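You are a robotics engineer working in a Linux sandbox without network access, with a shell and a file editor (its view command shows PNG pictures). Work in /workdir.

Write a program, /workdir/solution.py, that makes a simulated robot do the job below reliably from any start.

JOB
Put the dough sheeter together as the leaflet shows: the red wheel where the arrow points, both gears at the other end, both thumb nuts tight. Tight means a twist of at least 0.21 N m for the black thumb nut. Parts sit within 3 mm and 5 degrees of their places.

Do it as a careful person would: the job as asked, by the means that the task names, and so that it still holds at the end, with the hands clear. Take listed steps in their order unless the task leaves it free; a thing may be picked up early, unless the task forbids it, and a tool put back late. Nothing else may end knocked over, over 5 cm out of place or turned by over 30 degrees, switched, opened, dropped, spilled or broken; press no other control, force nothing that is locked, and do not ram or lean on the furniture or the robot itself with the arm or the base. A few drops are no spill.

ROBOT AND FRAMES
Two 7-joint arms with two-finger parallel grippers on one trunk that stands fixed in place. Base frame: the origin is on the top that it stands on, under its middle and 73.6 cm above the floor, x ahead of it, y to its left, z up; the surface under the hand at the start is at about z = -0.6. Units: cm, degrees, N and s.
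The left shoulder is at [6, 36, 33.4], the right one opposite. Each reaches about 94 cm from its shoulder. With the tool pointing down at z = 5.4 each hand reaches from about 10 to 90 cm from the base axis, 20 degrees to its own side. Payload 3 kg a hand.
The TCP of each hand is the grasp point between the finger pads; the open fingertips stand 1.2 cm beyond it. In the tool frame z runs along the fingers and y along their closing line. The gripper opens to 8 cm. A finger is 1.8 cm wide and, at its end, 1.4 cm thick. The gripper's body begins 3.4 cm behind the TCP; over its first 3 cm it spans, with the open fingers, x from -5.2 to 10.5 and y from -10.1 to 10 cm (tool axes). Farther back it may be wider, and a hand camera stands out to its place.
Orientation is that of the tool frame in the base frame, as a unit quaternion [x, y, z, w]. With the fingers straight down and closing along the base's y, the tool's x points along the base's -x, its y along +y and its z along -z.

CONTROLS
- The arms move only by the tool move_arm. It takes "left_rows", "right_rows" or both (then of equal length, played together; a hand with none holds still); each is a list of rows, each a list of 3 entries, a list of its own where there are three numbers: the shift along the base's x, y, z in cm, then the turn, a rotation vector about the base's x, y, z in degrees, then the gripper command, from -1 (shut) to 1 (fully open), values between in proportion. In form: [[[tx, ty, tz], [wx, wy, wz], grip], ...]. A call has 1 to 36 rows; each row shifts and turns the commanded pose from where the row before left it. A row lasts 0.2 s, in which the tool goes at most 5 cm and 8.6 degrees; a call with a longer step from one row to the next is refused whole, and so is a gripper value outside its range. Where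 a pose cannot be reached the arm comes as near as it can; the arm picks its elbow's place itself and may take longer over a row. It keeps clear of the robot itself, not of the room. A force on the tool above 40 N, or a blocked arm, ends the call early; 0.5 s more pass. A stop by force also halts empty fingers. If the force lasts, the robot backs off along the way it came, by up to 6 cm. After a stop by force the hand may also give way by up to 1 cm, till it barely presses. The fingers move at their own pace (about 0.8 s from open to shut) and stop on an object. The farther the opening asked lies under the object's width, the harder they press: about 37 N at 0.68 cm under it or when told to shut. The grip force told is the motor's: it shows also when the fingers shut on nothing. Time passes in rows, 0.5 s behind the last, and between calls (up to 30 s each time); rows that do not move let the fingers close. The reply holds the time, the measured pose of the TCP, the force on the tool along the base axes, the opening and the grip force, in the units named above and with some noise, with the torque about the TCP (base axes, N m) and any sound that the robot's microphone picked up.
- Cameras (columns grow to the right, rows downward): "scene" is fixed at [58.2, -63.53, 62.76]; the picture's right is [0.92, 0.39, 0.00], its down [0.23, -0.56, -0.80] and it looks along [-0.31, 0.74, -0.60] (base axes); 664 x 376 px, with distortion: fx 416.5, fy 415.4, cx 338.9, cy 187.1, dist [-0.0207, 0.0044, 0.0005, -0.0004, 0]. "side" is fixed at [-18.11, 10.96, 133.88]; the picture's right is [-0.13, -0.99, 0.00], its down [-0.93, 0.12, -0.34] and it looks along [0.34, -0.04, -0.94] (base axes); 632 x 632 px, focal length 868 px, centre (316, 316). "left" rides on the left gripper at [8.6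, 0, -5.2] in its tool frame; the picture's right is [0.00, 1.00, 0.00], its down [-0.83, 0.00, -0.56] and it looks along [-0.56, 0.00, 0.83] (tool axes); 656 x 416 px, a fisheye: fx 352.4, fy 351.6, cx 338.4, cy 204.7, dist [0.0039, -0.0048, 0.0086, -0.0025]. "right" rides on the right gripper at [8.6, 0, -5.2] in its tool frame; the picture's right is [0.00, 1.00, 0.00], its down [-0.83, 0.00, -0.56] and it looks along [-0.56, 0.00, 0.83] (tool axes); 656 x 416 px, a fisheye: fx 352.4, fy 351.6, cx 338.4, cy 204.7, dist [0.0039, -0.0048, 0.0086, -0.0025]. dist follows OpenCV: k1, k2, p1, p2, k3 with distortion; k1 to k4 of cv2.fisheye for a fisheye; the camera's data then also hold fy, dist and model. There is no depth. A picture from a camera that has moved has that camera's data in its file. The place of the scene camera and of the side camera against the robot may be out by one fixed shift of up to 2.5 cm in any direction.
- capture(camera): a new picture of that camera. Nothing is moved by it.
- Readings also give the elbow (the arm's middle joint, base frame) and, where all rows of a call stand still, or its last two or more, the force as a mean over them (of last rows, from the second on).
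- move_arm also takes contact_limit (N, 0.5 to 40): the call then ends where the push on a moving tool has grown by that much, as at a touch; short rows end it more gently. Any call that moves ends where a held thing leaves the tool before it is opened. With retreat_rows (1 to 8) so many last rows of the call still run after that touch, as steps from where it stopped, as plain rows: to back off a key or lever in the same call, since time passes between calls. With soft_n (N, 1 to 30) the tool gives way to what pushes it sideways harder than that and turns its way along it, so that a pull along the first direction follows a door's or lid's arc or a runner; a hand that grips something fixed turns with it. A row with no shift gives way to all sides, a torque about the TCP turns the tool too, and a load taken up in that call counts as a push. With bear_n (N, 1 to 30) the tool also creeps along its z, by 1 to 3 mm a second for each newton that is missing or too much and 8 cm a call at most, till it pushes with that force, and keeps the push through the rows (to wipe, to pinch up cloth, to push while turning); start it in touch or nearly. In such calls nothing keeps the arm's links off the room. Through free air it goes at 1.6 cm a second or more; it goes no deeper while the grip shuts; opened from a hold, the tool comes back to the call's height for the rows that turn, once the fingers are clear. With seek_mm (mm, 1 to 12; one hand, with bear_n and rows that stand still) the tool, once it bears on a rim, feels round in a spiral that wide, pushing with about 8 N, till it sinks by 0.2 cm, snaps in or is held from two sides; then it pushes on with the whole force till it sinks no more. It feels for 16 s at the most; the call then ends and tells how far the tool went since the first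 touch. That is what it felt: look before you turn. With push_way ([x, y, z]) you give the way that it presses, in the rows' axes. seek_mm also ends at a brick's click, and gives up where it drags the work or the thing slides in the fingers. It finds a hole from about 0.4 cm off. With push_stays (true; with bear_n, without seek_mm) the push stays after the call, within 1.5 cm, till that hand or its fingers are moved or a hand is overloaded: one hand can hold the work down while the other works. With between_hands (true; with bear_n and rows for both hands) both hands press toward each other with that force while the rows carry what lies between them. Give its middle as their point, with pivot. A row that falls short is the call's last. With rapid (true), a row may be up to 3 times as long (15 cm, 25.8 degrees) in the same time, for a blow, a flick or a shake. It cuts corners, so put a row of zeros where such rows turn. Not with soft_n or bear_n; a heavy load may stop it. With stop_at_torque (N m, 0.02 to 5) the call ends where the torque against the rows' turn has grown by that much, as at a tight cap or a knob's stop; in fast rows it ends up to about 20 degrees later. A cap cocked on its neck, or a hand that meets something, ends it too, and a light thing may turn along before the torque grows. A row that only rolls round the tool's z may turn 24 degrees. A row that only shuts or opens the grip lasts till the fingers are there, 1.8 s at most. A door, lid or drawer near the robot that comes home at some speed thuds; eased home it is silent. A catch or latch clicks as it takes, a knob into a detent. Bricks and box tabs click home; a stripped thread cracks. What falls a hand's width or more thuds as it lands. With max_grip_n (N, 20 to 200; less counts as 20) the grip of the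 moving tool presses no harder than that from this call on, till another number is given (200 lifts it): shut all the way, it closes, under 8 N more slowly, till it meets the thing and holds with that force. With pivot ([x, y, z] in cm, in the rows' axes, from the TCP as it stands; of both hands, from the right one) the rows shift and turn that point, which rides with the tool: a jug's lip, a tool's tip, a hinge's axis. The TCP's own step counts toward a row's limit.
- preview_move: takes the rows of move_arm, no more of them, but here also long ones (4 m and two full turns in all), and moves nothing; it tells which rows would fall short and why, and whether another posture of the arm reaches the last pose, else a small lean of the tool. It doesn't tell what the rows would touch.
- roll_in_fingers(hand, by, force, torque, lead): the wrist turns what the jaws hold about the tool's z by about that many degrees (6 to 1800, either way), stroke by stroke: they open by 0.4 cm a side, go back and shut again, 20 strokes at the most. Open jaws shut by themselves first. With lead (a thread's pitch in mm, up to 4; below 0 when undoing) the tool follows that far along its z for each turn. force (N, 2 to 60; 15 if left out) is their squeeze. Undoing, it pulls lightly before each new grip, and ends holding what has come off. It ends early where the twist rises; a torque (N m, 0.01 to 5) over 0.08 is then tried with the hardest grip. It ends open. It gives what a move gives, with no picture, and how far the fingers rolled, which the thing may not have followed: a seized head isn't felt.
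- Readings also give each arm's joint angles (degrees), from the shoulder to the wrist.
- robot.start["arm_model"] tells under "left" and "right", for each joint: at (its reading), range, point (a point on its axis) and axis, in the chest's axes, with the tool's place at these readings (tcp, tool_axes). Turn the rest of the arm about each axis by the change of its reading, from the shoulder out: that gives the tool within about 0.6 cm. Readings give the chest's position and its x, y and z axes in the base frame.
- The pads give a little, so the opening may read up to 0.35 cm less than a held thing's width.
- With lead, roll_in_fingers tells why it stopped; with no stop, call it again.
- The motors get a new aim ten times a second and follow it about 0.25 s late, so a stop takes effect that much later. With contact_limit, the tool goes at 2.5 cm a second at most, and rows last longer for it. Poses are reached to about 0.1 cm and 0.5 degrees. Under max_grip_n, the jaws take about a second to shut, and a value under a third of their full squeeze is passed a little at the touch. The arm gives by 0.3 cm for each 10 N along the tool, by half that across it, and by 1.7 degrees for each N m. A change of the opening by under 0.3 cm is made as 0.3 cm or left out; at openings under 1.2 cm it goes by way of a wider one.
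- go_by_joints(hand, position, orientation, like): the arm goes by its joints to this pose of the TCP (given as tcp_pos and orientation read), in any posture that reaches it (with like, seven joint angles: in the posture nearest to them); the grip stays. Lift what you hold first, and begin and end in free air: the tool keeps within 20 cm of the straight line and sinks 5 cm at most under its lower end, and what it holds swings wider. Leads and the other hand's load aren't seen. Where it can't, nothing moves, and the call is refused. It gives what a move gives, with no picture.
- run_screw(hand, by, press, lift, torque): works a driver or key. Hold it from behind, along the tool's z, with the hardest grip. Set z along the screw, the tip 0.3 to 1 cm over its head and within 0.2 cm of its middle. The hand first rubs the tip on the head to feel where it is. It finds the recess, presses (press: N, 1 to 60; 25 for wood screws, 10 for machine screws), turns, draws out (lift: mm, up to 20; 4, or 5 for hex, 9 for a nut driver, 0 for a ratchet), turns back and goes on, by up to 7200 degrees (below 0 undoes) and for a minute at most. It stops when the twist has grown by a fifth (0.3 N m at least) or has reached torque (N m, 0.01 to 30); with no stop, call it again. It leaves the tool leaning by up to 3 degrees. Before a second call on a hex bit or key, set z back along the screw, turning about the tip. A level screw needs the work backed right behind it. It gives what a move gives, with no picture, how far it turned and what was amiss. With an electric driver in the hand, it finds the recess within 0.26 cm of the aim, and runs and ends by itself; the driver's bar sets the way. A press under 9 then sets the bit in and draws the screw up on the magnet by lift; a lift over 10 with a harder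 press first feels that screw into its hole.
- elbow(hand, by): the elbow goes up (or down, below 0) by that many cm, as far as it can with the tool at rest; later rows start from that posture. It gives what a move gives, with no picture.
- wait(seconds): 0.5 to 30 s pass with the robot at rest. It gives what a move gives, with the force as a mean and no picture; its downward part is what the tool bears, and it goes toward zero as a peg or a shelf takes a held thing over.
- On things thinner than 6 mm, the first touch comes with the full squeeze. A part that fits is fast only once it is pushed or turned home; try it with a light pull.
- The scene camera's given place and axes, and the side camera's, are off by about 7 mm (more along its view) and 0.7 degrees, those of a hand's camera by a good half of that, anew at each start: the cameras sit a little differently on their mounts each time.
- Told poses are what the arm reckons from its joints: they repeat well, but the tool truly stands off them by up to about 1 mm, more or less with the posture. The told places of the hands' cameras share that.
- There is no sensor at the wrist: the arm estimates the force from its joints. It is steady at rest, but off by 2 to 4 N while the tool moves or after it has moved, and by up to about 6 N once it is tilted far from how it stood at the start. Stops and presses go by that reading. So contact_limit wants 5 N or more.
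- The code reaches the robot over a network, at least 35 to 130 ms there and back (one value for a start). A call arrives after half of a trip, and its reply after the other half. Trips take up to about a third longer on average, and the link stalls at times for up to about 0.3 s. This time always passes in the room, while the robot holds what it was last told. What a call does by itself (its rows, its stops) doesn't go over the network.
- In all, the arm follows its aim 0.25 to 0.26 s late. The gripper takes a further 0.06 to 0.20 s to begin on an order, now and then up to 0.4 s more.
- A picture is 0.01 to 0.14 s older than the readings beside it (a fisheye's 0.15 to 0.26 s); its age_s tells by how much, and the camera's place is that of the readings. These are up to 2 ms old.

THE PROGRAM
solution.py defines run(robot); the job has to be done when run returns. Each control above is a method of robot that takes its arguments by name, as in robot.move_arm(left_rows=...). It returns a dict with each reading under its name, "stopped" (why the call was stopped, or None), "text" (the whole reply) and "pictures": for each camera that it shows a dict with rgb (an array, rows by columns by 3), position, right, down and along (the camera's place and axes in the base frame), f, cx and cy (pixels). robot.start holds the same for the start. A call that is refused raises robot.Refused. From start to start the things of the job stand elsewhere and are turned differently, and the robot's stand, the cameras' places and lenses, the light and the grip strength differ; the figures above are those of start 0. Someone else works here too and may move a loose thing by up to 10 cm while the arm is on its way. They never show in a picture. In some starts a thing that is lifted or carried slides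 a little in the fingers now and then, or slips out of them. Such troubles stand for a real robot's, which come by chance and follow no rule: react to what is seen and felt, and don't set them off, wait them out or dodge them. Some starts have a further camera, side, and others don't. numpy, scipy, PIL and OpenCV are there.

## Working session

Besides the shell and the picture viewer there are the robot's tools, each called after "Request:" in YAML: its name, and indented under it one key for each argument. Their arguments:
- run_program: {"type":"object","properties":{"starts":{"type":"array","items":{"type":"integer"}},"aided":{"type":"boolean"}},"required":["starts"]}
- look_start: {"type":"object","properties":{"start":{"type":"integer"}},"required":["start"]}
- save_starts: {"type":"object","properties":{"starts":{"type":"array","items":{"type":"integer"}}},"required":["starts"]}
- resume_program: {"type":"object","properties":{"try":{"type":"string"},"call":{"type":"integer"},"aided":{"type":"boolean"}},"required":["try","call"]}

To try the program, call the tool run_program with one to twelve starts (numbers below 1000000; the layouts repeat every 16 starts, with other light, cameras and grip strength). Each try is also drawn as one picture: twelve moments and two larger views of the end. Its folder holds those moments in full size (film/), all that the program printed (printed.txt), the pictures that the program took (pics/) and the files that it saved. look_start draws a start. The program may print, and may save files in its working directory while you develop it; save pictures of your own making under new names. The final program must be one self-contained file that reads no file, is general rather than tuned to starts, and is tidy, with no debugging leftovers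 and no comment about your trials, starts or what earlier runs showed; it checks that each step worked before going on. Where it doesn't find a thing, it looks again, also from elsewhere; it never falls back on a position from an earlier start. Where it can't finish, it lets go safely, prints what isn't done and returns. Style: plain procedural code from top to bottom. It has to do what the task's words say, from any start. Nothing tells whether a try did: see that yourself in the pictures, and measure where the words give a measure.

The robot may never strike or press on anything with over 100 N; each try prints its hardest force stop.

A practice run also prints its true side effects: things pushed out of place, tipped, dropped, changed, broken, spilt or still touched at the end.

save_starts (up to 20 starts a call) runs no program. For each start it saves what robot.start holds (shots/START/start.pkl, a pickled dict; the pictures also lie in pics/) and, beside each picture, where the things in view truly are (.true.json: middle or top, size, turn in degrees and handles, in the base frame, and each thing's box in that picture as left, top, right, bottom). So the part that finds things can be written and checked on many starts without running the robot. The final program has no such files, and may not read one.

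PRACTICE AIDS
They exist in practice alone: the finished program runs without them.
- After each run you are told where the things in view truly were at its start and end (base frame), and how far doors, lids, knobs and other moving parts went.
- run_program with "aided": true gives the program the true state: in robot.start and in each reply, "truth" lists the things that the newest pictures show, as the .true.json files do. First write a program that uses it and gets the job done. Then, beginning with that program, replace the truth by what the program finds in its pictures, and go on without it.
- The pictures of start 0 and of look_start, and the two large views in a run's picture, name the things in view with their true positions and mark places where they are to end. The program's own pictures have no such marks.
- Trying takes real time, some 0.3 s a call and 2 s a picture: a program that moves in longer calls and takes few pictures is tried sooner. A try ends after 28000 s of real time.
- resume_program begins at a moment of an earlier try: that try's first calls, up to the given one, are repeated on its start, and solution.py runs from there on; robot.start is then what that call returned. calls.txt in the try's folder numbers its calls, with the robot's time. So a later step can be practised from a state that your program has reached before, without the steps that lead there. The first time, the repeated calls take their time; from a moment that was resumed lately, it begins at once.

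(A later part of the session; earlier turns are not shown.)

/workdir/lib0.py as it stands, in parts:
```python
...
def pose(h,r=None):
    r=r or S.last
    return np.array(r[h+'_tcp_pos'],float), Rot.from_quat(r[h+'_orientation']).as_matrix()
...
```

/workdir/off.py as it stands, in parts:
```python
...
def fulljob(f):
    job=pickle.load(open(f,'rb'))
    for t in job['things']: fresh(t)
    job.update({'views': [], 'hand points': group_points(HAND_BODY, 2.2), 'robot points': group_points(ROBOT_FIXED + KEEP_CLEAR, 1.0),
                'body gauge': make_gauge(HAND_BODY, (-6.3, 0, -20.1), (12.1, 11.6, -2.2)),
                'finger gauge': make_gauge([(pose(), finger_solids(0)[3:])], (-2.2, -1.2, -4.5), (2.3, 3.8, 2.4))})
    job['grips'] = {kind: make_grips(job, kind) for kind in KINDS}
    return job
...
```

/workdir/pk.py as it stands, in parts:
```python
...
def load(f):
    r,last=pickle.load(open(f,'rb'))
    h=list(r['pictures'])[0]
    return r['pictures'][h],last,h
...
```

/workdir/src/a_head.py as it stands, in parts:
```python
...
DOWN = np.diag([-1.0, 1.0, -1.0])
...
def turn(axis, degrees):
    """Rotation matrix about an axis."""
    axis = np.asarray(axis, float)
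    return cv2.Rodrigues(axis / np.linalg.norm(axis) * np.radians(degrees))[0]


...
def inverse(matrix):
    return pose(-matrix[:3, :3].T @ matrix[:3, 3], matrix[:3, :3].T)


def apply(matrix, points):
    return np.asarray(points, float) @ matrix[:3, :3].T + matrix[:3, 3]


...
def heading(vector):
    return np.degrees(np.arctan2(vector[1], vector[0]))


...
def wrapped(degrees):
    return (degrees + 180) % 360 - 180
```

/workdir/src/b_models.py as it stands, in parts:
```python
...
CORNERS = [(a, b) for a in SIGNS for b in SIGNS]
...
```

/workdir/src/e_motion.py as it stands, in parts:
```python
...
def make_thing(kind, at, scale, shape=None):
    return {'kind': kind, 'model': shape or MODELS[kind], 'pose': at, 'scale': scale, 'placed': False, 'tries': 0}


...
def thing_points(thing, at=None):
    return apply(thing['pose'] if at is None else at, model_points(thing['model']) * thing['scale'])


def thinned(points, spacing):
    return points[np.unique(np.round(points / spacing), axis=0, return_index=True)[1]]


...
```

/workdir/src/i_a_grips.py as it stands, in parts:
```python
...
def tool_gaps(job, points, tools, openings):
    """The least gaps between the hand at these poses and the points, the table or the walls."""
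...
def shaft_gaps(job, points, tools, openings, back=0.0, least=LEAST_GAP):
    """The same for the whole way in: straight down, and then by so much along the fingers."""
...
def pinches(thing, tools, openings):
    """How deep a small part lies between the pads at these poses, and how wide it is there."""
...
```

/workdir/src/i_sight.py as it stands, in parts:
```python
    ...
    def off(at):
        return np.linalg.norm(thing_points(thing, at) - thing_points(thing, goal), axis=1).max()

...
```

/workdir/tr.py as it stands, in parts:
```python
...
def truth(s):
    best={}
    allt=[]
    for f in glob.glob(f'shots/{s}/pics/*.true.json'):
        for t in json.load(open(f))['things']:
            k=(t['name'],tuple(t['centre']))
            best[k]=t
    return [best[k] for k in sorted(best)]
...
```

```bash
cd /workdir && cat off.py sv.py rs.py t17.py build.sh
```

```text
"""Offline helpers: exec all of src, load saved views."""
import glob,os,sys,time,pickle
exec(''.join(open(f).read() for f in sorted(glob.glob('/workdir/src/*.py'))))
np.set_printoptions(precision=2,suppress=True,linewidth=200)
from tr import truth
def debug(*w): print(*w)
def keep_view(job,view,p): view['name']='x'
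def load_view(f):
    small,hand,mount,opening,clock,joints=pickle.load(open(f,'rb')); p=dict(small); p['rgb']=cv2.imdecode(p['rgb'],1)
    v=make_view(p,hand,mount,opening); v['name']=os.path.basename(f)[:-4]; v['told']=mount; v['joints']=joints; v['clock']=clock; return v
def load_run(d): return [load_view(f) for f in sorted(glob.glob(d+'/v*.pkl'))]
def survey(s): return load_run('/workdir/runs/%03d_start%d'%(7 if s<12 else 8,s))
def offjob(views):
    m={v['hand']:v['told'] for v in views}
    return {'views':views,'mounts':dict(m),'told mounts':m,'things':[],'held':None}
def bgr(rgb,gamma=0.8): return (255*(np.clip(rgb[:,:,::-1],0,255)/255.)**gamma).astype(np.uint8)
def grid(ims,cols,out,scale=1):
    ims=[i if i.ndim==3 else cv2.cvtColor(i,cv2.COLOR_GRAY2BGR) for i in ims]
    while len(ims)%cols: ims.append(ims[0]*0)
    M=np.vstack([np.hstack(ims[k:k+cols]) for k in range(0,len(ims),cols)])
    if scale!=1: M=cv2.resize(M,None,fx=scale,fy=scale,interpolation=cv2.INTER_AREA if scale<1 else cv2.INTER_CUBIC)
    cv2.imwrite(out,M)
def label(im,t):
    im=np.ascontiguousarray(im); cv2.putText(im,str(t),(3,14),0,0.5,(0,255,255),1); return im
def overlay(job,view,things,sc=1,crop=None,colour=(255,0,255),focus=0):
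    im=cv2.resize(bgr(view['rgb'],0.7),None,fx=sc,fy=sc,interpolation=cv2.INTER_CUBIC); back=inverse(camera_of(job,view))
    for t in things:
        e=visible_edges(view,t['model'],back@t['pose'],t['scale'],[])
        for p in e['pixels']: cv2.circle(im,tuple(np.round((p+0.5)*sc-0.5).astype(int)),1 if sc>1.5 else 0,colour,-1)
    if crop:
        c=project(view['lens'],apply(back,things[focus]['pose'][:3,3]))*sc
        im=cv2.getRectSubPix(im,crop,tuple(map(float,np.round(np.clip(c,-500,4000)))))
    return label(im,view.get('name',''))
def roomjob(s):
    V=survey(s); job=offjob(V); job.update(pickle.load(open('/workdir/rooms.pkl','rb'))[s]); return job
def mosaic(job,V,h,things,cell=0.125,box=(0,70,-55,65)):
    G=np.stack(np.meshgrid(np.arange(box[0],box[1],cell),np.arange(box[2],box[3],cell),indexing='ij'),-1)
    cells=np.dstack([G,np.full(G.shape[:2],h)]); tot=0; W=1e-9
    for v in V:
        p=apply(inverse(camera_of(job,v)),cells); span=np.linalg.norm(p,axis=-1); px=project(v['lens'],p)
        w=sample(clear_pixels(job,v,things),px)*((camera_of(job,v)[2,3]-h)/span)**12*(40/span)**2
        im=sample(v['rgb'],px).astype(np.float32); tot=tot+im*w[...,None]; W=W+w
    return (tot/W[...,None])[::-1,::-1]
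NAMES={'wheel roller':'wheel roller','plain roller':'plain roller','bridge':'green bridge','plate':'white feed plate','block':'brass block','nut':'black thumb nut'}
def centre_of(t):
    p=model_points(t['model']); c=(p.min(0)+p.max(0))/2
    if t['kind']=='wheel roller': c[0]=(12.3-9.55)/2
    return apply(t['pose'],c*t['scale'])
def versus(t,T):
    c=centre_of(t); m=min([x for x in T if x['name']==NAMES[t['kind']]],key=lambda x:np.linalg.norm(c-x['centre']))
    per={'wheel roller':360,'plain roller':360}.get(t['kind'],180)
    dy=(heading(t['pose'][:3,0])-m['yaw']+per/2)%per-per/2
    tilt=np.degrees(np.arccos(np.clip(t['pose'][2,2],-1,1))) if 'roller' not in t['kind'] else np.degrees(np.arcsin(t['pose'][2,0]))
    return c-m['centre'],(0 if t['kind']=='nut' else dy),tilt,m['tilt']
def fresh(t):
    if t['kind'] in MODELS: t['model']=MODELS[t['kind']]
    elif t['model']['solids'].shape[1]==8: t['model']=model(np.c_[t['model']['solids'],np.zeros(len(t['model']['solids']))],t['model']['spacing'])
def fulljob(f):
    job=pickle.load(open(f,'rb'))
    for t in job['things']: fresh(t)
    job.update({'views': [], 'hand points': group_points(HAND_BODY, 2.2), 'robot points': group_points(ROBOT_FIXED + KEEP_CLEAR, 1.0),
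                'body gauge': make_gauge(HAND_BODY, (-6.3, 0, -20.1), (12.1, 11.6, -2.2)),
                'finger gauge': make_gauge([(pose(), finger_solids(0)[3:])], (-2.2, -1.2, -4.5), (2.3, 3.8, 2.4))})
    job['grips'] = {kind: make_grips(job, kind) for kind in KINDS}
    return job
def debug_move(*a): pass
"""sv.py run view... : overlays of the job's things on saved views"""
exec(open('/workdir/off.py').read())
def state(d,n):
    job=pickle.load(open('%s/s%03d.pkl'%(d,n),'rb'))
    for t in job['things']:
        fresh(t)
    return job
def rundir(r): return glob.glob('/workdir/runs/%s*'%r)[0] if '_' not in r else '/workdir/runs/'+r
if __name__=='__main__':
    d=rundir(sys.argv[1]); ims=[]; plain='-p' in sys.argv
    for n in [int(a) for a in sys.argv[2:] if a[0]!='-']:
        v=load_view('%s/v%03d.pkl'%(d,n)); job=state(d,n)
        ims.append(overlay(job,v,[] if plain else [t for t in job['things'] if t['kind'] in KINDS]))
    grid(ims,2 if len(ims)<7 else 3,'/workdir/v/a.png')
"""rs.py run mark [extra.py]: builds solution.py to resume at a checkpoint; prints the call number."""
import sys,pickle,glob,base64,zlib,subprocess,re
r=sys.argv[1]; d=glob.glob('/workdir/runs/%s*'%r)[0]
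j=pickle.load(open('%s/c%02d.pkl'%(d,int(sys.argv[2])),'rb'))
for t in j['things']: t['model']={k:v for k,v in t['model'].items() if k in('solids','spacing')}
for t in j['things']:
    import numpy as np
    if t['model']['solids'].shape[1]==8: t['model']['solids']=np.c_[t['model']['solids'],np.zeros(len(t['model']['solids']))]
clock=j['reply']['clock']
calls=[l.split() for l in open(d+'/calls.txt') if re.match(r'\d+ [\d.]+ s wait',l)]
c=min(calls,key=lambda c:abs(float(c[1])-clock))
open('/workdir/v/resume.py','w').write('\n\nimport base64 as _b, zlib as _z\nRESUME = _z.decompress(_b.b64decode(%r))\n'%base64.b64encode(zlib.compress(pickle.dumps(j))))
subprocess.run(['/workdir/build.sh','v/resume.py']+sys.argv[3:])
print('try',d.split('/')[-1],'call',c[0],'clock',clock,c[1])
exec(open('/workdir/off.py').read())
exec(open('/workdir/t_survey.py').read())
class R: pass
def planjob(s):
    r=R(); r.start=pickle.load(open('/workdir/shots/%d/start.pkl'%s,'rb')); job=begin(r)
    job.update(pickle.load(open('/workdir/rooms.pkl','rb'))[s]); job['things']=pickle.load(open('v/all%d.pkl'%s,'rb')); job['frame']=job['things'][0]
    for t in job['things']:
        fresh(t)
        if 'roller' in t['kind']:
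            x=t['pose'][:3,0]; y=unit(np.cross(Z,x)); t['pose'][:3,:3]=np.c_[x,y,np.cross(x,y)]
        elif t['kind'] in KINDS and truth(s) and versus(t,truth(s))[3]==0: 
            up=1 if t['pose'][2,2]>0 else -1
            t['pose'][:3,:3]=turn(Z,heading(t['pose'][:3,0]))
    job['things']=[t for t in job['things'] if t['kind'] not in KINDS or np.linalg.norm(versus(t,truth(s))[0])<2]
    T=truth(s); z0=[t for t in T if 'leaflet' in t['name']][0]['foot_top_z'][0]
    for t in job['things']:
        if t['kind'] in KINDS: t['pose'][2,3]+=-versus(t,T)[0][2]+table_height(job)-z0
    job['failed']=[]; job['busy']='left'; job['grips']={k:make_grips(job,k) for k in KINDS}
    return job
if __name__=='__main__':
  for s in map(int,sys.argv[1:]):
    t0=time.time(); job=planjob(s); fr=job['frame']; print('==',s,round(time.time()-t0,1),{k:len(v) for k,v in job['grips'].items()} if s==0 else '')
    def shift(t):
        t0=time.time(); p=plan_shifting(job,t)
        if not p: print('   shift',t['kind'],t['pose'][:3,3].round(1),'NONE','%.1fs'%(time.time()-t0)); return False
        d=plan_laying_down(job,p['hand'],planning_scene(job,p['hand'],[t]),t,inverse(p['grip']['tool']),p['grip']['width'])
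        print('   shift',t['kind'],t['pose'][:2,3].round(0),p['hand'][0],'c%.1f'%p['cost'],'tilt %.0f/%.0f'%(slant(-p['tool'][:3,2]),slant(-d['tool'][:3,2])),'w%.1f'%p['grip']['width'],'tcp',p['grip']['tool'][:3,3].round(1),'op+%.1f'%(p['opening']-p['grip']['width']),'to',d['at'][:2,3],'%.1fs'%(time.time()-t0))
        t['pose']=d['at']; return True
    for t in job['things']:
        if t['kind'] in ('block','nut') and (np.abs(apply(inverse(fr['pose']),t['pose'][:3,3])[:2])<np.array([10,8.5])*fr['scale']).all(): shift(t)
    for kind,name,place in STEPS:
        goal=fr['pose']@pose(np.array(place)*fr['scale'])
        ts=[t for t in job['things'] if t['kind']==kind and not t['placed']]
        if not ts: continue
        t=ts[0]
        for k in range(3):
            t0=time.time(); p=plan_fitting(job,t,goal)
            if p:
                w=p['grip']['ways'][0]; job['busy']=p['hand']
                if p['cost']>9 or k: print(name[:9].ljust(9),t['pose'][:2,3].round(0),p['hand'][0],'c%.1f'%p['cost'],'tilt %.0f/%.0f'%(slant(-p['tool'][:3,2]),slant(-w[1][:3,2])),'tcp',p['grip']['tool'][:3,3].round(1),'op+%.1f'%(p['opening']-p['grip']['width']),'h',p['height'],'short %.1f'%w[2],'%.1fs'%(time.time()-t0))
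                break
            print(name[:9].ljust(9),t['pose'][:3,3].round(1),'NONE','%.1fs'%(time.time()-t0))
            if not shift(t): break
        t['pose']=goal; t['placed']=True
#!/bin/bash
# build.sh [extra files]: src/*.py + dbg.py + extras -> solution.py
cd /workdir; cat src/*.py dbg.py "$@" > solution.py; python3 -m py_compile solution.py && echo built $(wc -l < solution.py)
```

```bash
cd /workdir && export OMP_NUM_THREADS=1 && python3 sv.py 018_start2 33 34 40 41 -p && cat tr.py && cat > t26.py <<'E'
exec(open('/workdir/t17.py').read().split("if __name__")[0])
for s in range(16):
    job=pickle.load(open('/workdir/rooms.pkl','rb'))[s]; things=pickle.load(open('v/all%d.pkl'%s,'rb')); fr=things[0]
    for t in truth(s):
        if t['name'] in ('brass block','black thumb nut'):
            l=apply(inverse(fr['pose']),t['centre'])/fr['scale']
            if abs(l[0])<14 and abs(l[1])<12.5: print(s,t['name'],l.round(2),'yaw',round(wrapped(t['yaw']-heading(fr['pose'][:3,0])),0),'tilt',t['tilt'],'frame',fr['pose'][:3,3].round(1),round(heading(fr['pose'][:3,0])),round(fr['scale'],3))
E
python3 t26.py
```

```text
import json,glob,pickle
def truth(s):
    best={}
    allt=[]
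    for f in glob.glob(f'shots/{s}/pics/*.true.json'):
        for t in json.load(open(f))['things']:
            k=(t['name'],tuple(t['centre']))
            best[k]=t
    return [best[k] for k in sorted(best)]
if __name__=='__main__':
  for s in range(16):
    st=pickle.load(open(f'shots/{s}/start.pkl','rb'))
    print('==',s,st['left_tcp_pos'],st['right_tcp_pos'],list(st['pictures']))
    for t in truth(s):
        print('  ',t['name'][:12].ljust(12),*t['centre'],'|',*t['size'],'|',t['yaw'],t['tilt'],'|',*t['foot_top_z'])
0 brass block [-6.46 -5.43  1.91] yaw -53.0 tilt 0 frame [33.   0.3 -0.6] -91 1.003
0 brass block [3.97 2.34 1.88] yaw 124.0 tilt 0 frame [33.   0.3 -0.6] -91 1.003
2 brass block [-13.51   1.48   1.23] yaw -57.0 tilt 0 frame [35.2 -6.6 -0.5] -90 0.989
2 brass block [-4.31  2.38  2.  ] yaw -16.0 tilt 0 frame [35.2 -6.6 -0.5] -90 0.989
4 brass block [-8.83 -6.25  2.05] yaw 100.0 tilt 0 frame [35.9 -1.6 -0.8] -85 0.981
4 brass block [-0.96 -0.27  2.02] yaw -107.0 tilt 0 frame [35.9 -1.6 -0.8] -85 0.981
4 brass block [-13.09  11.18   1.18] yaw 59.0 tilt 0 frame [35.9 -1.6 -0.8] -85 0.981
8 brass block [  6.   -10.83   1.38] yaw 158.0 tilt 0 frame [32.2  3.9 -1. ] -96 1.022
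10 brass block [10.    1.4   1.96] yaw 36.0 tilt 0 frame [33.7 15.7 -0.9] -94 1.059
12 black thumb nut [-11.88   2.36   0.68] yaw -20.0 tilt 0 frame [35.5 -2.9 -0.3] -85 0.956
14 brass block [-13.41 -11.24   1.2 ] yaw -0.0 tilt 0 frame [33.4 13.5 -0.7] -87 0.971
15 brass block [-10.27 -12.34   1.13] yaw -65.0 tilt 0 frame [32.8  5.5 -0.6] -88 1.037
15 brass block [3.38 2.01 1.91] yaw 63.0 tilt 0 frame [32.8  5.5 -0.6] -88 1.037
```

View /workdir/v/a.png

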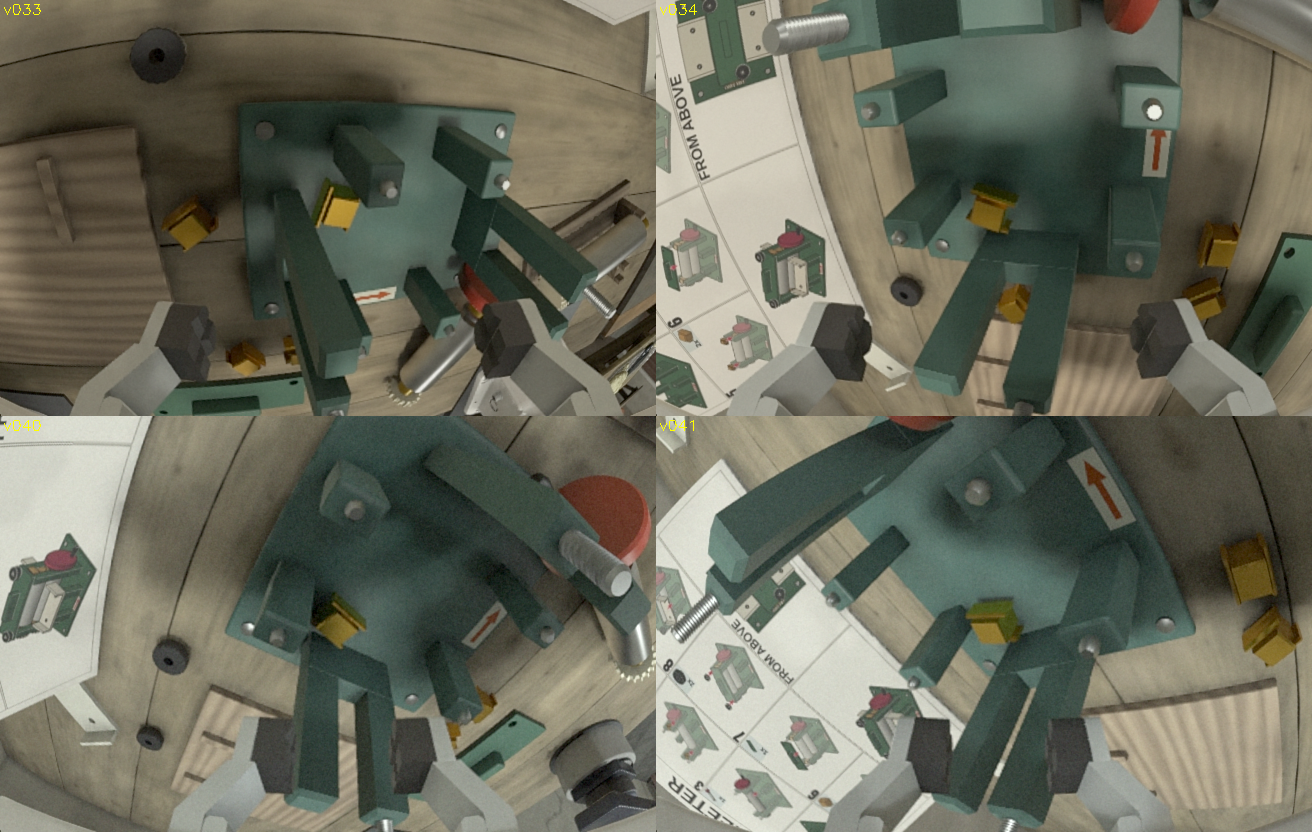

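```bash
cd /workdir && export OMP_NUM_THREADS=1 && cat > t27.py <<'E'
exec(open('/workdir/off.py').read())
job=fulljob('runs/018_start2/c01.pkl')
job['bounds']=np.array([[0,0,-1,0.0]])
fr=make_thing('frame',pose(),1.0); FP=thinned(thing_points(fr),0.3)
cases={'2':((-4.31,2.38),-16),'0a':((3.97,2.34),124),'0b':((-6.46,-5.43),-53),'4a':((-8.83,-6.25),100),'4b':((-0.96,-0.27),-107),'15':((3.38,2.01),63)}
rng=np.random.default_rng(0)
def de(f,low,high,n=160,it=120):
    P=rng.uniform(low,high,(n*6,len(low))); W=f(P); k=np.argsort(-W)[:n]; P=P[k]; W=W[k]
    for i in range(it):
        a,b=rng.integers(0,n,(2,n))
        T=np.clip(P+ (P[a]-P[b])*rng.uniform(0,0.5,(n,1))*(rng.random((n,1))<0.3)+rng.normal(0,1,P.shape)*(high-low)*[0.3,*[1]*(len(low)-1)]*10**rng.uniform(-2.2,-1,(n,1)),low,high)
        V=f(T); g=V>=W; P[g]=T[g]; W[g]=V[g]
        if i%15==14:
            k=np.argsort(-W); P[k[-n//4:]]=P[k[:n//4]]; W[k[-n//4:]]=W[k[:n//4]]
    return P[np.argsort(-W)]
for name in sys.argv[1:]:
    xy,yaw=cases[name]; t=make_thing('block',pose((*xy,1.88),turn(Z,yaw)),1.0); mid=t['pose'][:3,3]; BP=thinned(thing_points(t),0.2)
    def tools_of(v):
        tools=np.tile(np.eye(4),(len(v),1,1)); tools[:,:3,:3]=Rotation.from_euler('ZYX',v[:,:3],degrees=True).as_matrix()@DOWN
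        tools[:,:3,3]=mid-(tools[:,:3,:3]@v[:,3:6,None])[...,0]; return tools
    def pinch(v,full=False):
        T=tools_of(v); g=tool_gaps(job,np.r_[FP,BP],T,v[:,6]); b=pinches(t,T,v[:,6])
        return (g,b) if full else g+3*np.minimum(b-0.45,0)
    t0=time.time(); P=de(pinch,np.array([-200,-50,-25,-.8,-2.5,.3,3]),np.array([200,50,25,.8,2.5,2.2,8]),it=90); print(name,'pinch',P[0],pinch(P[:1],True),time.time()-t0)
    def press_tools(v):
        R=Rotation.from_euler('ZYX',v[:,:3],degrees=True).as_matrix()@DOWN
        c=np.array([(0.9*a,b,1.2) for a,b in CORNERS])*np.ones((len(v),1,1)); c[...,1]*=(v[:,5:6]/2+1.42)
        w=c@R.transpose(0,2,1); low=w[np.arange(len(v)),w[...,2].argmin(1)]
        T=np.tile(np.eye(4),(len(v),1,1)); T[:,:3,:3]=R; T[:,:3,3]=mid+np.c_[v[:,3:5],np.full(len(v),1.1)]-low; return T
    def press(v): return tool_gaps(job,FP,press_tools(v),v[:,5])-1e-3*np.hypot(v[:,1],v[:,2])
    P=de(press,np.array([-200,-50,-30,-.3,-.3,0]),np.array([200,50,30,.3,.3,8]),it=90); print(name,'press',P[0],press(P[:1]))
E
(python3 t27.py 2 0a 0b > v/o1.txt &  python3 t27.py 15 4a 4b > v/o2.txt; wait); cat v/o1.txt v/o2.txt
```

```text
2 pinch [-19.29  20.35  -5.67   0.01  -2.21   1.83   7.98] (array([0.1]), array([0.6])) 1.9981169700622559
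2 press [178.52 -26.3  -11.38   0.3    0.25   7.81] [0.87]
0a pinch [-200.      4.43  -15.66    0.44    1.79    1.75    8.  ] (array([0.05]), array([0.5])) 2.0179197788238525
0a press [-183.21   14.39  -11.7    -0.27   -0.08    7.17] [0.98]
0b pinch [-145.79   42.41   -7.8     0.61   -0.19    2.      7.73] (array([1.]), array([0.5])) 1.5794517993927002
0b press [ 78.43 -39.08   0.94  -0.12  -0.3    6.76] [0.96]
15 pinch [-161.79   16.51    7.81    0.31    1.49    1.88    8.  ] (array([0.3]), array([0.47])) 1.8917756080627441
15 press [177.46  10.74  -9.79  -0.3    0.04   7.79] [0.99]
4a pinch [-159.35   37.24   -1.72   -0.17   -0.04    1.72    8.  ] (array([1.]), array([0.7])) 1.4091289043426514
4a press [-108.76   -0.34    8.13   -0.04   -0.09    8.  ] [0.99]
4b pinch [-14.6   -1.02  -8.67  -0.6   -1.92   1.61   7.88] (array([0.4]), array([0.54])) 2.114435911178589
4b press [ 3.87 -0.1  -0.12 -0.29 -0.24  7.88] [1.]
```

```bash
cd /workdir && export OMP_NUM_THREADS=1 && cat > t28.py <<'E'
src=open('/workdir/t27.py').read()
exec(src.split("for name in sys.argv")[0])
for xy in eval(sys.argv[1]):
  out=[]
  for yaw in (0,45,90):
    t=make_thing('block',pose((*xy,1.88),turn(Z,yaw)),1.0); mid=t['pose'][:3,3]; BP=thinned(thing_points(t),0.2)
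    def tools_of(v):
        tools=np.tile(np.eye(4),(len(v),1,1)); tools[:,:3,:3]=Rotation.from_euler('ZYX',v[:,:3],degrees=True).as_matrix()@DOWN
        tools[:,:3,3]=mid-(tools[:,:3,:3]@v[:,3:6,None])[...,0]; return tools
    def pinch(v,full=False):
        T=tools_of(v); g=shaft_gaps(job,np.r_[FP,BP],T,v[:,6],least=0.1); b=pinches(t,T,v[:,6])
        return (g,b) if full else g+3*np.minimum(b-0.6,0)
    P=de(pinch,np.array([-200,-45,-25,-.8,-2.5,.3,3]),np.array([200,45,25,.8,2.5,2.2,8]),it=90); print(xy,yaw,P[0].round(1),pinch(P[:1],True))
E
(python3 t28.py "[(0,0),(0,2),(0,4),(2,0)]" > v/o1.txt &  python3 t28.py "[(0,5.5),(0,6.5),(0,7.3),(2,2)]" > v/o2.txt; wait); cat v/o1.txt v/o2.txt
```

```text
(0, 0) 0 [-191.3   -9.4  -10.4   -0.5   -0.9    1.5    5.6] (array([0.2]), array([0.66]))
(0, 0) 45 [-189.9   -9.9   -9.5   -0.3   -1.8    1.7    7.5] (array([0.28]), array([0.63]))
(0, 0) 90 [192.5  -7.4  10.3  -0.7   0.9   1.5   5.8] (array([0.3]), array([0.65]))
(0, 2) 0 [190.4  -2.8  10.2  -0.6   0.3   1.5   5.3] (array([0.5]), array([0.66]))
(0, 2) 45 [-172.6    0.5    7.8   -0.5    1.1    1.6    7.7] (array([0.57]), array([0.65]))
(0, 2) 90 [-7.2 -6.  -9.3  0.1 -0.7  1.5  6.2] (array([0.5]), array([0.6]))
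(0, 4) 0 [180.9  -2.   -4.2   0.2   1.7   1.6   7.9] (array([0.74]), array([0.6]))
(0, 4) 45 [180.8  -6.8   6.6   0.5   0.3   1.6   6.1] (array([0.7]), array([0.6]))
(0, 4) 90 [-178.    -4.9   -2.8    0.4    2.     1.6    8. ] (array([0.8]), array([0.69]))
(2, 0) 0 [194.1  -4.3   9.7   0.8   1.3   1.5   6.9] (array([0.35]), array([0.6]))
(2, 0) 45 [162.5   1.4  -9.3  -0.   -1.    1.5   6.3] (array([0.3]), array([0.71]))
(2, 0) 90 [-165.7   -1.3    9.4    0.5    1.5    1.5    8. ] (array([0.3]), array([0.63]))
(0, 5.5) 0 [-182.5   -8.6    3.2    0.8    0.4    1.4    5.9] (array([0.8]), array([0.7]))
(0, 5.5) 45 [179.8  -6.3  -1.1   0.6   0.6   1.6   7.1] (array([0.81]), array([0.7]))
(0, 5.5) 90 [-0.9 -6.7  4.1  0.6 -1.1  1.5  8. ] (array([0.8]), array([0.68]))
(0, 6.5) 0 [180.2  -6.6  -0.9   0.7   0.    1.5   7.3] (array([0.81]), array([0.7]))
(0, 6.5) 45 [178.2  -6.4  19.    0.7  -0.6   1.6   6.9] (array([0.86]), array([0.6]))
(0, 6.5) 90 [ -1.4  -0.  -12.1   0.   -1.4   1.4   6.8] (array([0.8]), array([0.64]))
(0, 7.3) 0 [73.6 34.6 -5.1  0.7  1.5  1.8  8. ] (array([0.92]), array([0.6]))
(0, 7.3) 45 [173.9  -4.6  19.5   0.6  -0.1   1.6   5.8] (array([0.94]), array([0.6]))
(0, 7.3) 90 [-185.1   -8.4   14.5    0.8    0.     1.4    7.1] (array([0.88]), array([0.6]))
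(2, 2) 0 [193.4   2.6   6.    0.8   2.    1.6   7.6] (array([0.4]), array([0.67]))
(2, 2) 45 [190.6   4.6   8.6   0.8   0.7   1.6   6.1] (array([0.5]), array([0.63]))
(2, 2) 90 [-169.1    8.     8.6    0.5    0.7    1.5    7.7] (array([0.49]), array([0.73]))
```

```bash
cd /workdir && for s in 5 6; do echo == $s; cat runs/018_start$s/printed.txt; grep -E "  !|sound|last look|doubtful|seated\?|refused|no route|no plan|twists|candidate|plan " runs/018_start$s/log.txt | sed 's/stopped in row//; s/the force on the tool changed by as much as was asked; the commanded pose now/CL/' | cut -c1-215; done
```

```text
== 5
The dough sheeter is put together.
[  68   14] candidate wheel roller [ 18.83 -18.46   2.5 ] 0.38 6
[  77   19] candidate plain roller [ 35.09 -23.51   4.55] 0.41 3
[  81   21] candidate bridge [35.1  35.46  1.58] 0.57 1
[  85   22] candidate plate [ 50.33 -22.77  -0.11] 0.63 2
[  85   22] candidate plate [55.48 35.25 -0.02] 0.59 1
[  91   25] candidate block [32.73 22.08  1.36] 0.5 27
[  91   25] candidate block [19.27  9.9   1.04] 0.5 2
[  91   25] candidate block [19.28  3.53  1.06] 0.49 1
[  91   25] candidate block [19.31 30.6   1.71] 0.48 1
[  93   26] candidate nut [26.07 18.6   0.7 ] 0.66 0
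[  93   26] candidate nut [20.28 36.18  1.45] 0.62 0
[ 166   35] plan wheel roller left exact 18.6 tilt 5 [0.7 0.  0. ] 5.7 7.5 0
[ 206   35]   ! push_home glide left  9 (left hand): CL li [35.63  5.07  5.19] off [-0.03  0.05  0.2 ] 0.2 F [1.0, -0.3, -1.8] w 3.74
[ 228   39] plan block left exact 14.5 tilt 17 [ 0.   -0.39  1.08] 4.1 7.5 0
[ 272   42] plan block right exact 9.7 tilt 10 [ 0.   -0.1   0.54] 4.1 7.5 0
[ 316   44] plan plain roller right exact 3.4 tilt 0 [0. 0. 0.] 5.7 7.5 0
[ 363   47] plan block right shift 3.1 tilt 0 [0.   0.   0.55] 4.6 7.5 0
[ 395   49] plan block right shift 9.5 tilt 20 [-0.    0.71  0.64] 4.1 18.0 0
[ 420   49]   ! creep glide right  10 (right hand): CL  [ 59.94 -27.82   1.73] off [0.01 0.04 0.18] 0.2 F [0.7, -0.6, 0.1] w 2.08
[ 431   50] plan block right exact 9.5 tilt 0 [0.   0.   1.15] 4.1 7.5 0
[ 476   52] plan block right exact 6.5 tilt 0 [0.   0.   1.15] 4.1 7.5 0
[ 516   54] plan bridge left exact 10.8 tilt 20 [0.31 0.   2.48] 3.3 7.5 0
[ 558   57] plan nut right exact 7.2 tilt 0 [0.   0.   0.84] 4.7 7.5 0
[ 695   57]   ! put_in run_down right the twist at the wrist rose to the torque asked for [33.23 12.46 14.63] off [0. 0. 0.] 0.0 F [1.0, 0.0, -0.3] w 4.29
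[ 700   57] twists 0.09 [0.48 0.53 0.51]
[ 715   59] plan nut right shift 11.3 tilt 20 [-0.34  0.    1.03] 3.9 18.0 0
[ 747   61] plan nut right exact 5.7 tilt 0 [0.   0.   1.14] 4.7 7.5 0
[ 770   61]   ! start_thread glide right  11 (right hand): CL  [38.01 -0.9  15.43] off [-0.04  0.    0.2 ] 0.2 F [0.6, -0.1, -0.7] w 2.76
[ 881   62]   ! put_in run_down right the twist at the wrist rose to the torque asked for [38.02 -0.96 14.62] off [0. 0. 0.] 0.0 F [1.1, 0.3, -0.8] w 4.21
[ 887   62] twists 0.03 [0.48 0.54 0.5 ]
[ 897   63] plan plate right exact 7.2 tilt 0 [5.06 0.84 2.39] 2.5 7.5 0
[ 921   63] seat doubtful 0.0
[ 941   64] plan plate left exact 7.8 tilt 10 [ 5.06 -0.16  2.38] 2.5 7.5 0
[1001   67] last look wheel roller 0.53 [ 0.02 -0.04  0.12] 0.6785903500895517
[1002   67] last look plain roller 0.54 [0.05 0.01 0.04] 0.3855438651639566
[1002   67] last look bridge 0.52 [ 0.1  -0.03  0.04] 0.9999853683026
[1002   67] last look plate 0.66 [ 0.09 -0.08  0.11] 0.9184645856182803
[1002   67] last look plate 0.66 [ 0.02 -0.01  0.06] 0.9060896163719008
[1002   68] last look block 0.57 [ 0.09 -0.01  0.07] None
[1002   68] last look block 0.58 [ 0.02  0.01 -0.06] None
[1002   68] last look block 0.44 [-0.   -0.03 -0.08] 0.09237377823093063
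[1002   68] last look block 0.51 [-0.05  0.03 -0.08] 0.7427121304042104
[1002   68] last look nut 0.54 [ 0.06 -0.01  0.07] 0.9725763441787639
[1002   68] last look nut 0.53 [ 0.01 -0.02  0.05] 0.9480451461091474
== 6
The block slipped out of the fingers; looking for it.
The dough sheeter is put together.
[  70   14] candidate wheel roller [ 11.81 -13.39   2.12] 0.45 10
[  80   19] candidate plain roller [ 34.53 -17.81   4.15] 0.42 8
[  84   21] candidate bridge [46.02 24.61  0.6 ] 0.48 13
[  87   23] candidate plate [44.43 -5.59 -0.8 ] 0.6 0
[  87   23] candidate plate [67.08 35.27 -0.92] 0.49 1
[  95   27] candidate block [26.07 50.48  0.25] 0.51 7
[  95   27] candidate block [17.46  9.5   0.35] 0.5 1
[  95   27] candidate block [23.49 38.87  0.18] 0.47 2
[  95   27] candidate block [33.56 50.78  0.07] 0.39 7
[  97   28] candidate nut [36.35 43.4   0.87] 0.58 3
[  97   28] candidate nut [33.86 31.9   0.87] 0.56 0
[ 163   35] plan bridge left shift 4.1 tilt 13 [-0.    0.    2.72] 3.4 15.0 0
[ 181   35] seat doubtful 0.29
[ 200   37] plan wheel roller left exact 15.3 tilt 18 [-0.78  0.    0.  ] 6.2 15.0 0
[ 242   38]   ! push_home glide left  13 (left hand): CL l [36.36  9.97  4.8 ] off [0.02 0.03 0.2 ] 0.4 F [0.1, -0.1, 2.5] w 4.18
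[ 259   40] plan block right exact 9.0 tilt 10 [ 0.   -0.15  0.84] 4.3 7.5 0
[ 306   44] plan block left shift 16.3 tilt 40 [0.64 0.   0.77] 4.9 7.5 0
[ 346   47] plan block left exact 9.3 tilt 10 [-0.    0.15  0.84] 4.3 7.5 0
[ 392   50] plan plain roller left exact 3.9 tilt 5 [-0.78  0.    0.  ] 6.2 7.5 0
[ 437   52] plan block left shift 6.7 tilt 20 [-0.19  0.    0.52] 4.9 7.5 0
[ 450   53]   ! lay_down travel left stopped (left hand): the held thing left the tool; the commanded pose is now the measured one [28.83 49.07 12.01] off [ -1.43   2.62 -15.99] 0.5 F [0.1, -1.2, 2.6] w 0.0
[ 465   54] candidate block [33.57 51.94  0.63] 0.54 89
[ 475   56] plan block left shift 20.8 tilt 30 [ 0.   -0.74  0.43] 4.3 7.5 0
[ 499   56]   ! creep glide left  10 (left hand): CL l [35.97 58.27  1.06] off [-0.01  0.02  0.25] 0.2 F [1.1, -3.2, 4.0] w 2.41
[ 506   57] plan block left exact 9.5 tilt 0 [0.   0.   1.15] 4.3 7.5 0
[ 547   59] plan block left exact 6.5 tilt 0 [0.   0.   1.15] 4.3 7.5 0
[ 591   61] plan bridge left exact 4.4 tilt 0 [-0.    0.    2.72] 3.4 7.5 0
[ 608   62] seat doubtful 0.42
[ 630   64] plan nut right exact 6.2 tilt 0 [0.   0.   1.16] 5.0 7.5 0
[ 655   65]   ! start_thread glide right  11 (right hand): CL  [34.79 16.84 16.33] off [ 0.05 -0.02  0.23] 0.3 F [0.2, -1.7, -0.2] w 3.02
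[ 811   65]   ! put_in run_down right the twist at the wrist rose to the torque asked for [34.95 16.81 15.36] off [0. 0. 0.] 0.0 F [-0.2, -1.7, -1.6] w 4.7
[ 817   65] twists -0.14 [0.54 0.37 0.5 ]
[ 831   66] plan nut left exact 5.9 tilt 0 [0.   0.   1.16] 5.0 7.5 0
[ 857   67]   ! start_thread glide left  12 (left hand): CL l [37.6   1.5  16.42] off [-0.15 -0.02  0.25] 0.2 F [0.9, -1.4, 4.1] w 3.04
[ 977   67]   ! put_in run_down left the twist at the wrist rose to the torque asked for [37.66  1.31 15.4 ] off [0. 0. 0.] 0.0 F [1.6, -0.4, 1.7] w 4.7
[ 986   67] twists 0.19 [0.28 0.38 0.37 0.59]
[1001   68] plan plate right exact 8.4 tilt 10 [5.62 0.16 2.55] 2.5 7.5 0
[1049   70] plan plate left exact 10.4 tilt 10 [5.62 2.03 2.55] 2.5 22.5 0
[1116   73] last look wheel roller 0.57 [-0.03  0.02  0.09] 0.6914603753347199
[1116   73] last look plain roller 0.55 [ 0.04  0.03 -0.02] 0.2481138717986868
[1116   73] last look bridge 0.53 [-0.06  0.06 -0.01] 1.0
[1116   73] last look plate 0.69 [0.   0.01 0.06] 0.7456280712574495
[1116   74] last look plate 0.69 [ 0.01 -0.03  0.09] 0.6593380152454873
[1117   74] last look block 0.6 [0.01 0.   0.12] None
[1117   74] last look block 0.43 [-0.05 -0.02  0.12] 0.7478053032925042
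[1117   74] last look block 0.46 [-0.02 -0.03  0.06] 0.09294965467415747
[1117   74] last look nut 0.61 [-0.06  0.01  0.06] 0.9676816462440424
[1117   74] last look nut 0.57 [-0.03  0.02  0.03] 0.9936429373388493
[1117   74] last look block 0.48 [-0.01 -0.17  0.21] 0.7972516089212149
```

```bash
cd /workdir && grep -n -A60 "plan nut" runs/018_start6/log.txt | grep -E "bear|rolled|put in|touch|twists|plan nut" | cut -c1-230; echo; grep -n -A60 "plan nut" runs/018_start1/log.txt | grep -E "bear|rolled|put in|touch|twists|plan nut" | cut -c1-260 | head -20; python3 - <<'E'
import pickle,numpy as np
np.set_printoptions(precision=2,suppress=True)
st=pickle.load(open('shots/0/start.pkl','rb'))
for h in ('left','right'):
    m=st['arm_model'][h]; print(h,m['range'],np.array(m['axis'])[[0,6]],np.array(m['tool_axes'])[2], m['at'])
print([k for k in st if k!='pictures']); print(st['text'][:1500])
E
```

```text
205:[ 630   64] plan nut right exact 6.2 tilt 0 [0.   0.   1.16] 5.0 7.5 0
212-[ 647   64] put in nut height 4.5 entry 1.35 short 0 tilt 1 [ 61.51  18.1    0.   114.98  -1.09  46.84  77.98]
218-[ 655   65] touch [-0.03  0.05  0.82]
219-[ 660   65] bear -198 [34.92 16.79 14.89] [1.3, -2.5, 7.2] [0.09, 0.09, -0.62] None
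220-[ 667   65] bear 200 [34.95 16.81 14.78] [-1.2, -2.8, 5.1] [0.19, 0.02, -0.15] None
221-[ 702   65] rolled 720.0 None v134 0.18 0.51 [0.03 0.04 0.45] [ 65.4  22.9  -4.4 115.3   3.   42.6  76.8]
222-[ 733   65] rolled 720.0 None v135 0.2 0.51 [0.   0.07 0.23] [ 66.4  22.8  -5.3 115.4   2.7  42.4  77.9]
223-[ 781   65] rolled 720.0 None v136 0 0.49 [-0.01 -0.    0.03] [ 67.6  22.7  -6.5 115.6   2.5  42.2 -69.6]
225-[ 812   65] rolled 237.0 the twist at the wrist rose to the torque asked for v137 0 0.49 [0.02 0.07 0.01] [ 63.3  22.8  -2.1 115.8   1.3  41.6  -7.9]
226-[ 817   65] twists -0.14 [0.54 0.37 0.5 ]
230:[ 831   66] plan nut left exact 5.9 tilt 0 [0.   0.   1.16] 5.0 7.5 0
237-[ 847   66] put in nut height 4.5 entry 1.35 short 0 tilt 2 [ 47.45  -2.2    0.   143.58   0.59  36.75  -8.74]
243-[ 857   67] touch [-0.03  0.06  0.85]
244-[ 859   67] bear -112 [37.79  1.42 14.95] [1.7, 1.5, 4.7] [-0.06, 0.05, -0.41] None
245-[ 865   67] bear 200 [37.61  1.23 14.85] [-4.4, -6.9, 7.2] [-0.05, 0.11, 0.13] None
246-[ 900   67] rolled 720.0 None v147 0.28 0.62 [-0.06 -0.04  0.43] [ 28.8   4.6  18.5 143.5  -3.4  31.6 -92.8]
247-[ 935   67] rolled 720.0 None v148 0.18 0.57 [-0.01 -0.01  0.22] [ 21.7   5.3  25.6 143.   -5.7  32.5 -91.5]
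249-[ 978   67] rolled 578.0 the twist at the wrist rose to the torque asked for v149 0.02 0.55 [-0.03 -0.01  0.01] [  -3.9    7.5   50.4  142.9  -10.1   33.  -128.4]
250-[ 986   67] twists 0.19 [0.28 0.38 0.37 0.59]
261-[1019   69] put in plate height 12.0 entry 0.69 short 0 tilt 9 [ 66.07  11.46   0.   124.3  -13.    41.95 -98.55]
277-[1073   71] put in plate height 12.0 entry 0.69 short 0 tilt 10 [  39.74    7.1     0.    127.77    6.52   54.03 -150.3 ]

170:[ 541   60] plan nut left exact 5.8 tilt 0 [0.   0.   1.14] 4.7 7.5 0
177-[ 561   60] put in nut height 4.5 entry 1.22 short 0 tilt 1 [  53.44   -0.53    0.    142.03    0.69   39.   -179.91]
183-[ 569   61] touch [0.04 0.05 0.76]
184-[ 573   61]   ! start_thread bear_down left stopped in row 11 (left hand): the arm was blocked; the commanded pose is now the measured one [33.98 -1.61 15.3 ] off [0. 0. 0.] 0.0 F [0.4, 2.6, -2.3] w 2.72
185-[ 573   61] bear 200 [34.14 -1.52 14.04] [0.4, 2.6, -2.3] [-0.15, 0.02, 0.01] stopped in row 11 (left hand): the arm was blocked; the commanded pose is now the measured one
189-[ 592   61] rolled 2.0 the arm has no room for the strokes v117 0.37 0.57 [0.09 0.03 0.51] [ -31.5   65.8   88.6  136.5  -75.8   74.7 -210.5]
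192-[ 610   61] rolled 2.0 the arm has no room for the strokes v118 0.51 0.54 [0.07 0.01 0.54] [ -31.3   66.8   88.9  136.4  -76.5   75.9 -210.6]
196-[ 621   61] rolled 0.0 the arm was blocked (hand on something outside); the commanded pose is now the measured one v119 0.54 0.57 [0.07 0.01 0.54] [ -29.8   73.5   90.5  135.8  -80.6   82.7 -210.5]
200-[ 648   61] rolled 2.0 the arm has no room for the strokes v120 0.54 0.55 [0.07 0.   0.54] [ -29.8   73.7   90.5  135.8  -80.7   82.8 -210.5]
204-[ 672   61] rolled 2.0 the arm has no room for the strokes v121 0.54 0.54 [0.06 0.01 0.54] [ -29.8   73.2   90.4  135.8  -80.4   82.4 -210.5]
208-[ 698   61] rolled 2.0 the arm has no room for the strokes v122 0.54 0.55 [ 0.07 -0.    0.53] [ -29.7   73.7   90.5  135.8  -80.6   82.8 -210.5]
212-[ 722   61] rolled 2.0 the arm has no room for the strokes v123 0.53 0.55 [ 0.08 -0.    0.54] [ -29.7   73.9   90.5  135.8  -80.7   82.9 -210.5]
216-[ 743   61] rolled 2.0 the arm has no room for the strokes v124 0.54 0.54 [0.07 0.01 0.54] [ -29.8   73.9   90.4  135.8  -80.7   82.9 -210.5]
220-[ 766   61] rolled 2.0 the arm has no room for the strokes v125 0.54 0.55 [0.08 0.01 0.53] [ -29.8   73.7   90.4  135.8  -80.6   82.6 -210.5]
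left [[-164.0, 164.0], [-99.0, 99.0], [-164.0, 164.0], [6.0, 174.0], [-164.0, 164.0], [-33.0, 179.0], [-209.0, 119.0]] [[ 0.  0. -1.]
 [-0.  0.  1.]] [ 0.  0. -1.] [-2.15, -15.68, 0.77, 135.56, 0.24, 60.1, -1.53]
right [[-164.0, 164.0], [-99.0, 99.0], [-164.0, 164.0], [6.0, 174.0], [-164.0, 164.0], [-33.0, 179.0], [-209.0, 119.0]] [[ 0.  0.  1.]
 [ 0.  0. -1.]] [ 0.  0. -1.] [18.65, 7.01, 4.66, 98.73, -0.59, 74.27, 23.46]
['stopped', 'text', 'clock', 'left_tcp_pos', 'left_orientation', 'left_wrist_force', 'left_moment', 'left_gripper_width', 'left_grasp_force', 'left_joint angles', 'left_elbow', 'right_tcp_pos', 'right_orientation', 'right_wrist_force', 'right_moment', 'right_gripper_width', 'right_grasp_force', 'right_joint angles', 'right_elbow', 'chest position', 'chest axes', 'arm_model']
clock: 0.0
left_tcp_pos: [51.6, 37.07, 33.38]
left_orientation: [0.0, 1.0, 0.0, 0.0]
left_wrist_force: [0.0, 0.0, 0.0]
left_moment: [0.0, 0.0, 0.0]
left_gripper_width: 7.99
left_grasp_force: 0.0
left_joint angles: [-2.2, -15.7, 0.8, 135.6, 0.2, 60.1, -1.5]
left_elbow: [5.39, 35.91, 66.11]
right_tcp_pos: [61.27, -12.52, 40.59]
right_orientation: [0.0, 1.0, 0.0, 0.0]
right_wrist_force: [0.0, 0.0, 0.0]
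right_moment: [0.0, 0.0, 0.0]
right_gripper_width: 7.99
right_grasp_force: 0.0
right_joint angles: [18.7, 7.0, 4.7, 98.7, -0.6, 74.3, 23.5]
right_elbow: [17.19, -31.49, 63.8]
chest position: [-0.02, -0.0, 33.4]
chest axes: [[1.0, 0.0, 0.0], [0.0, 1.0, 0.0], [0.0, 0.0, 1.0]]
```

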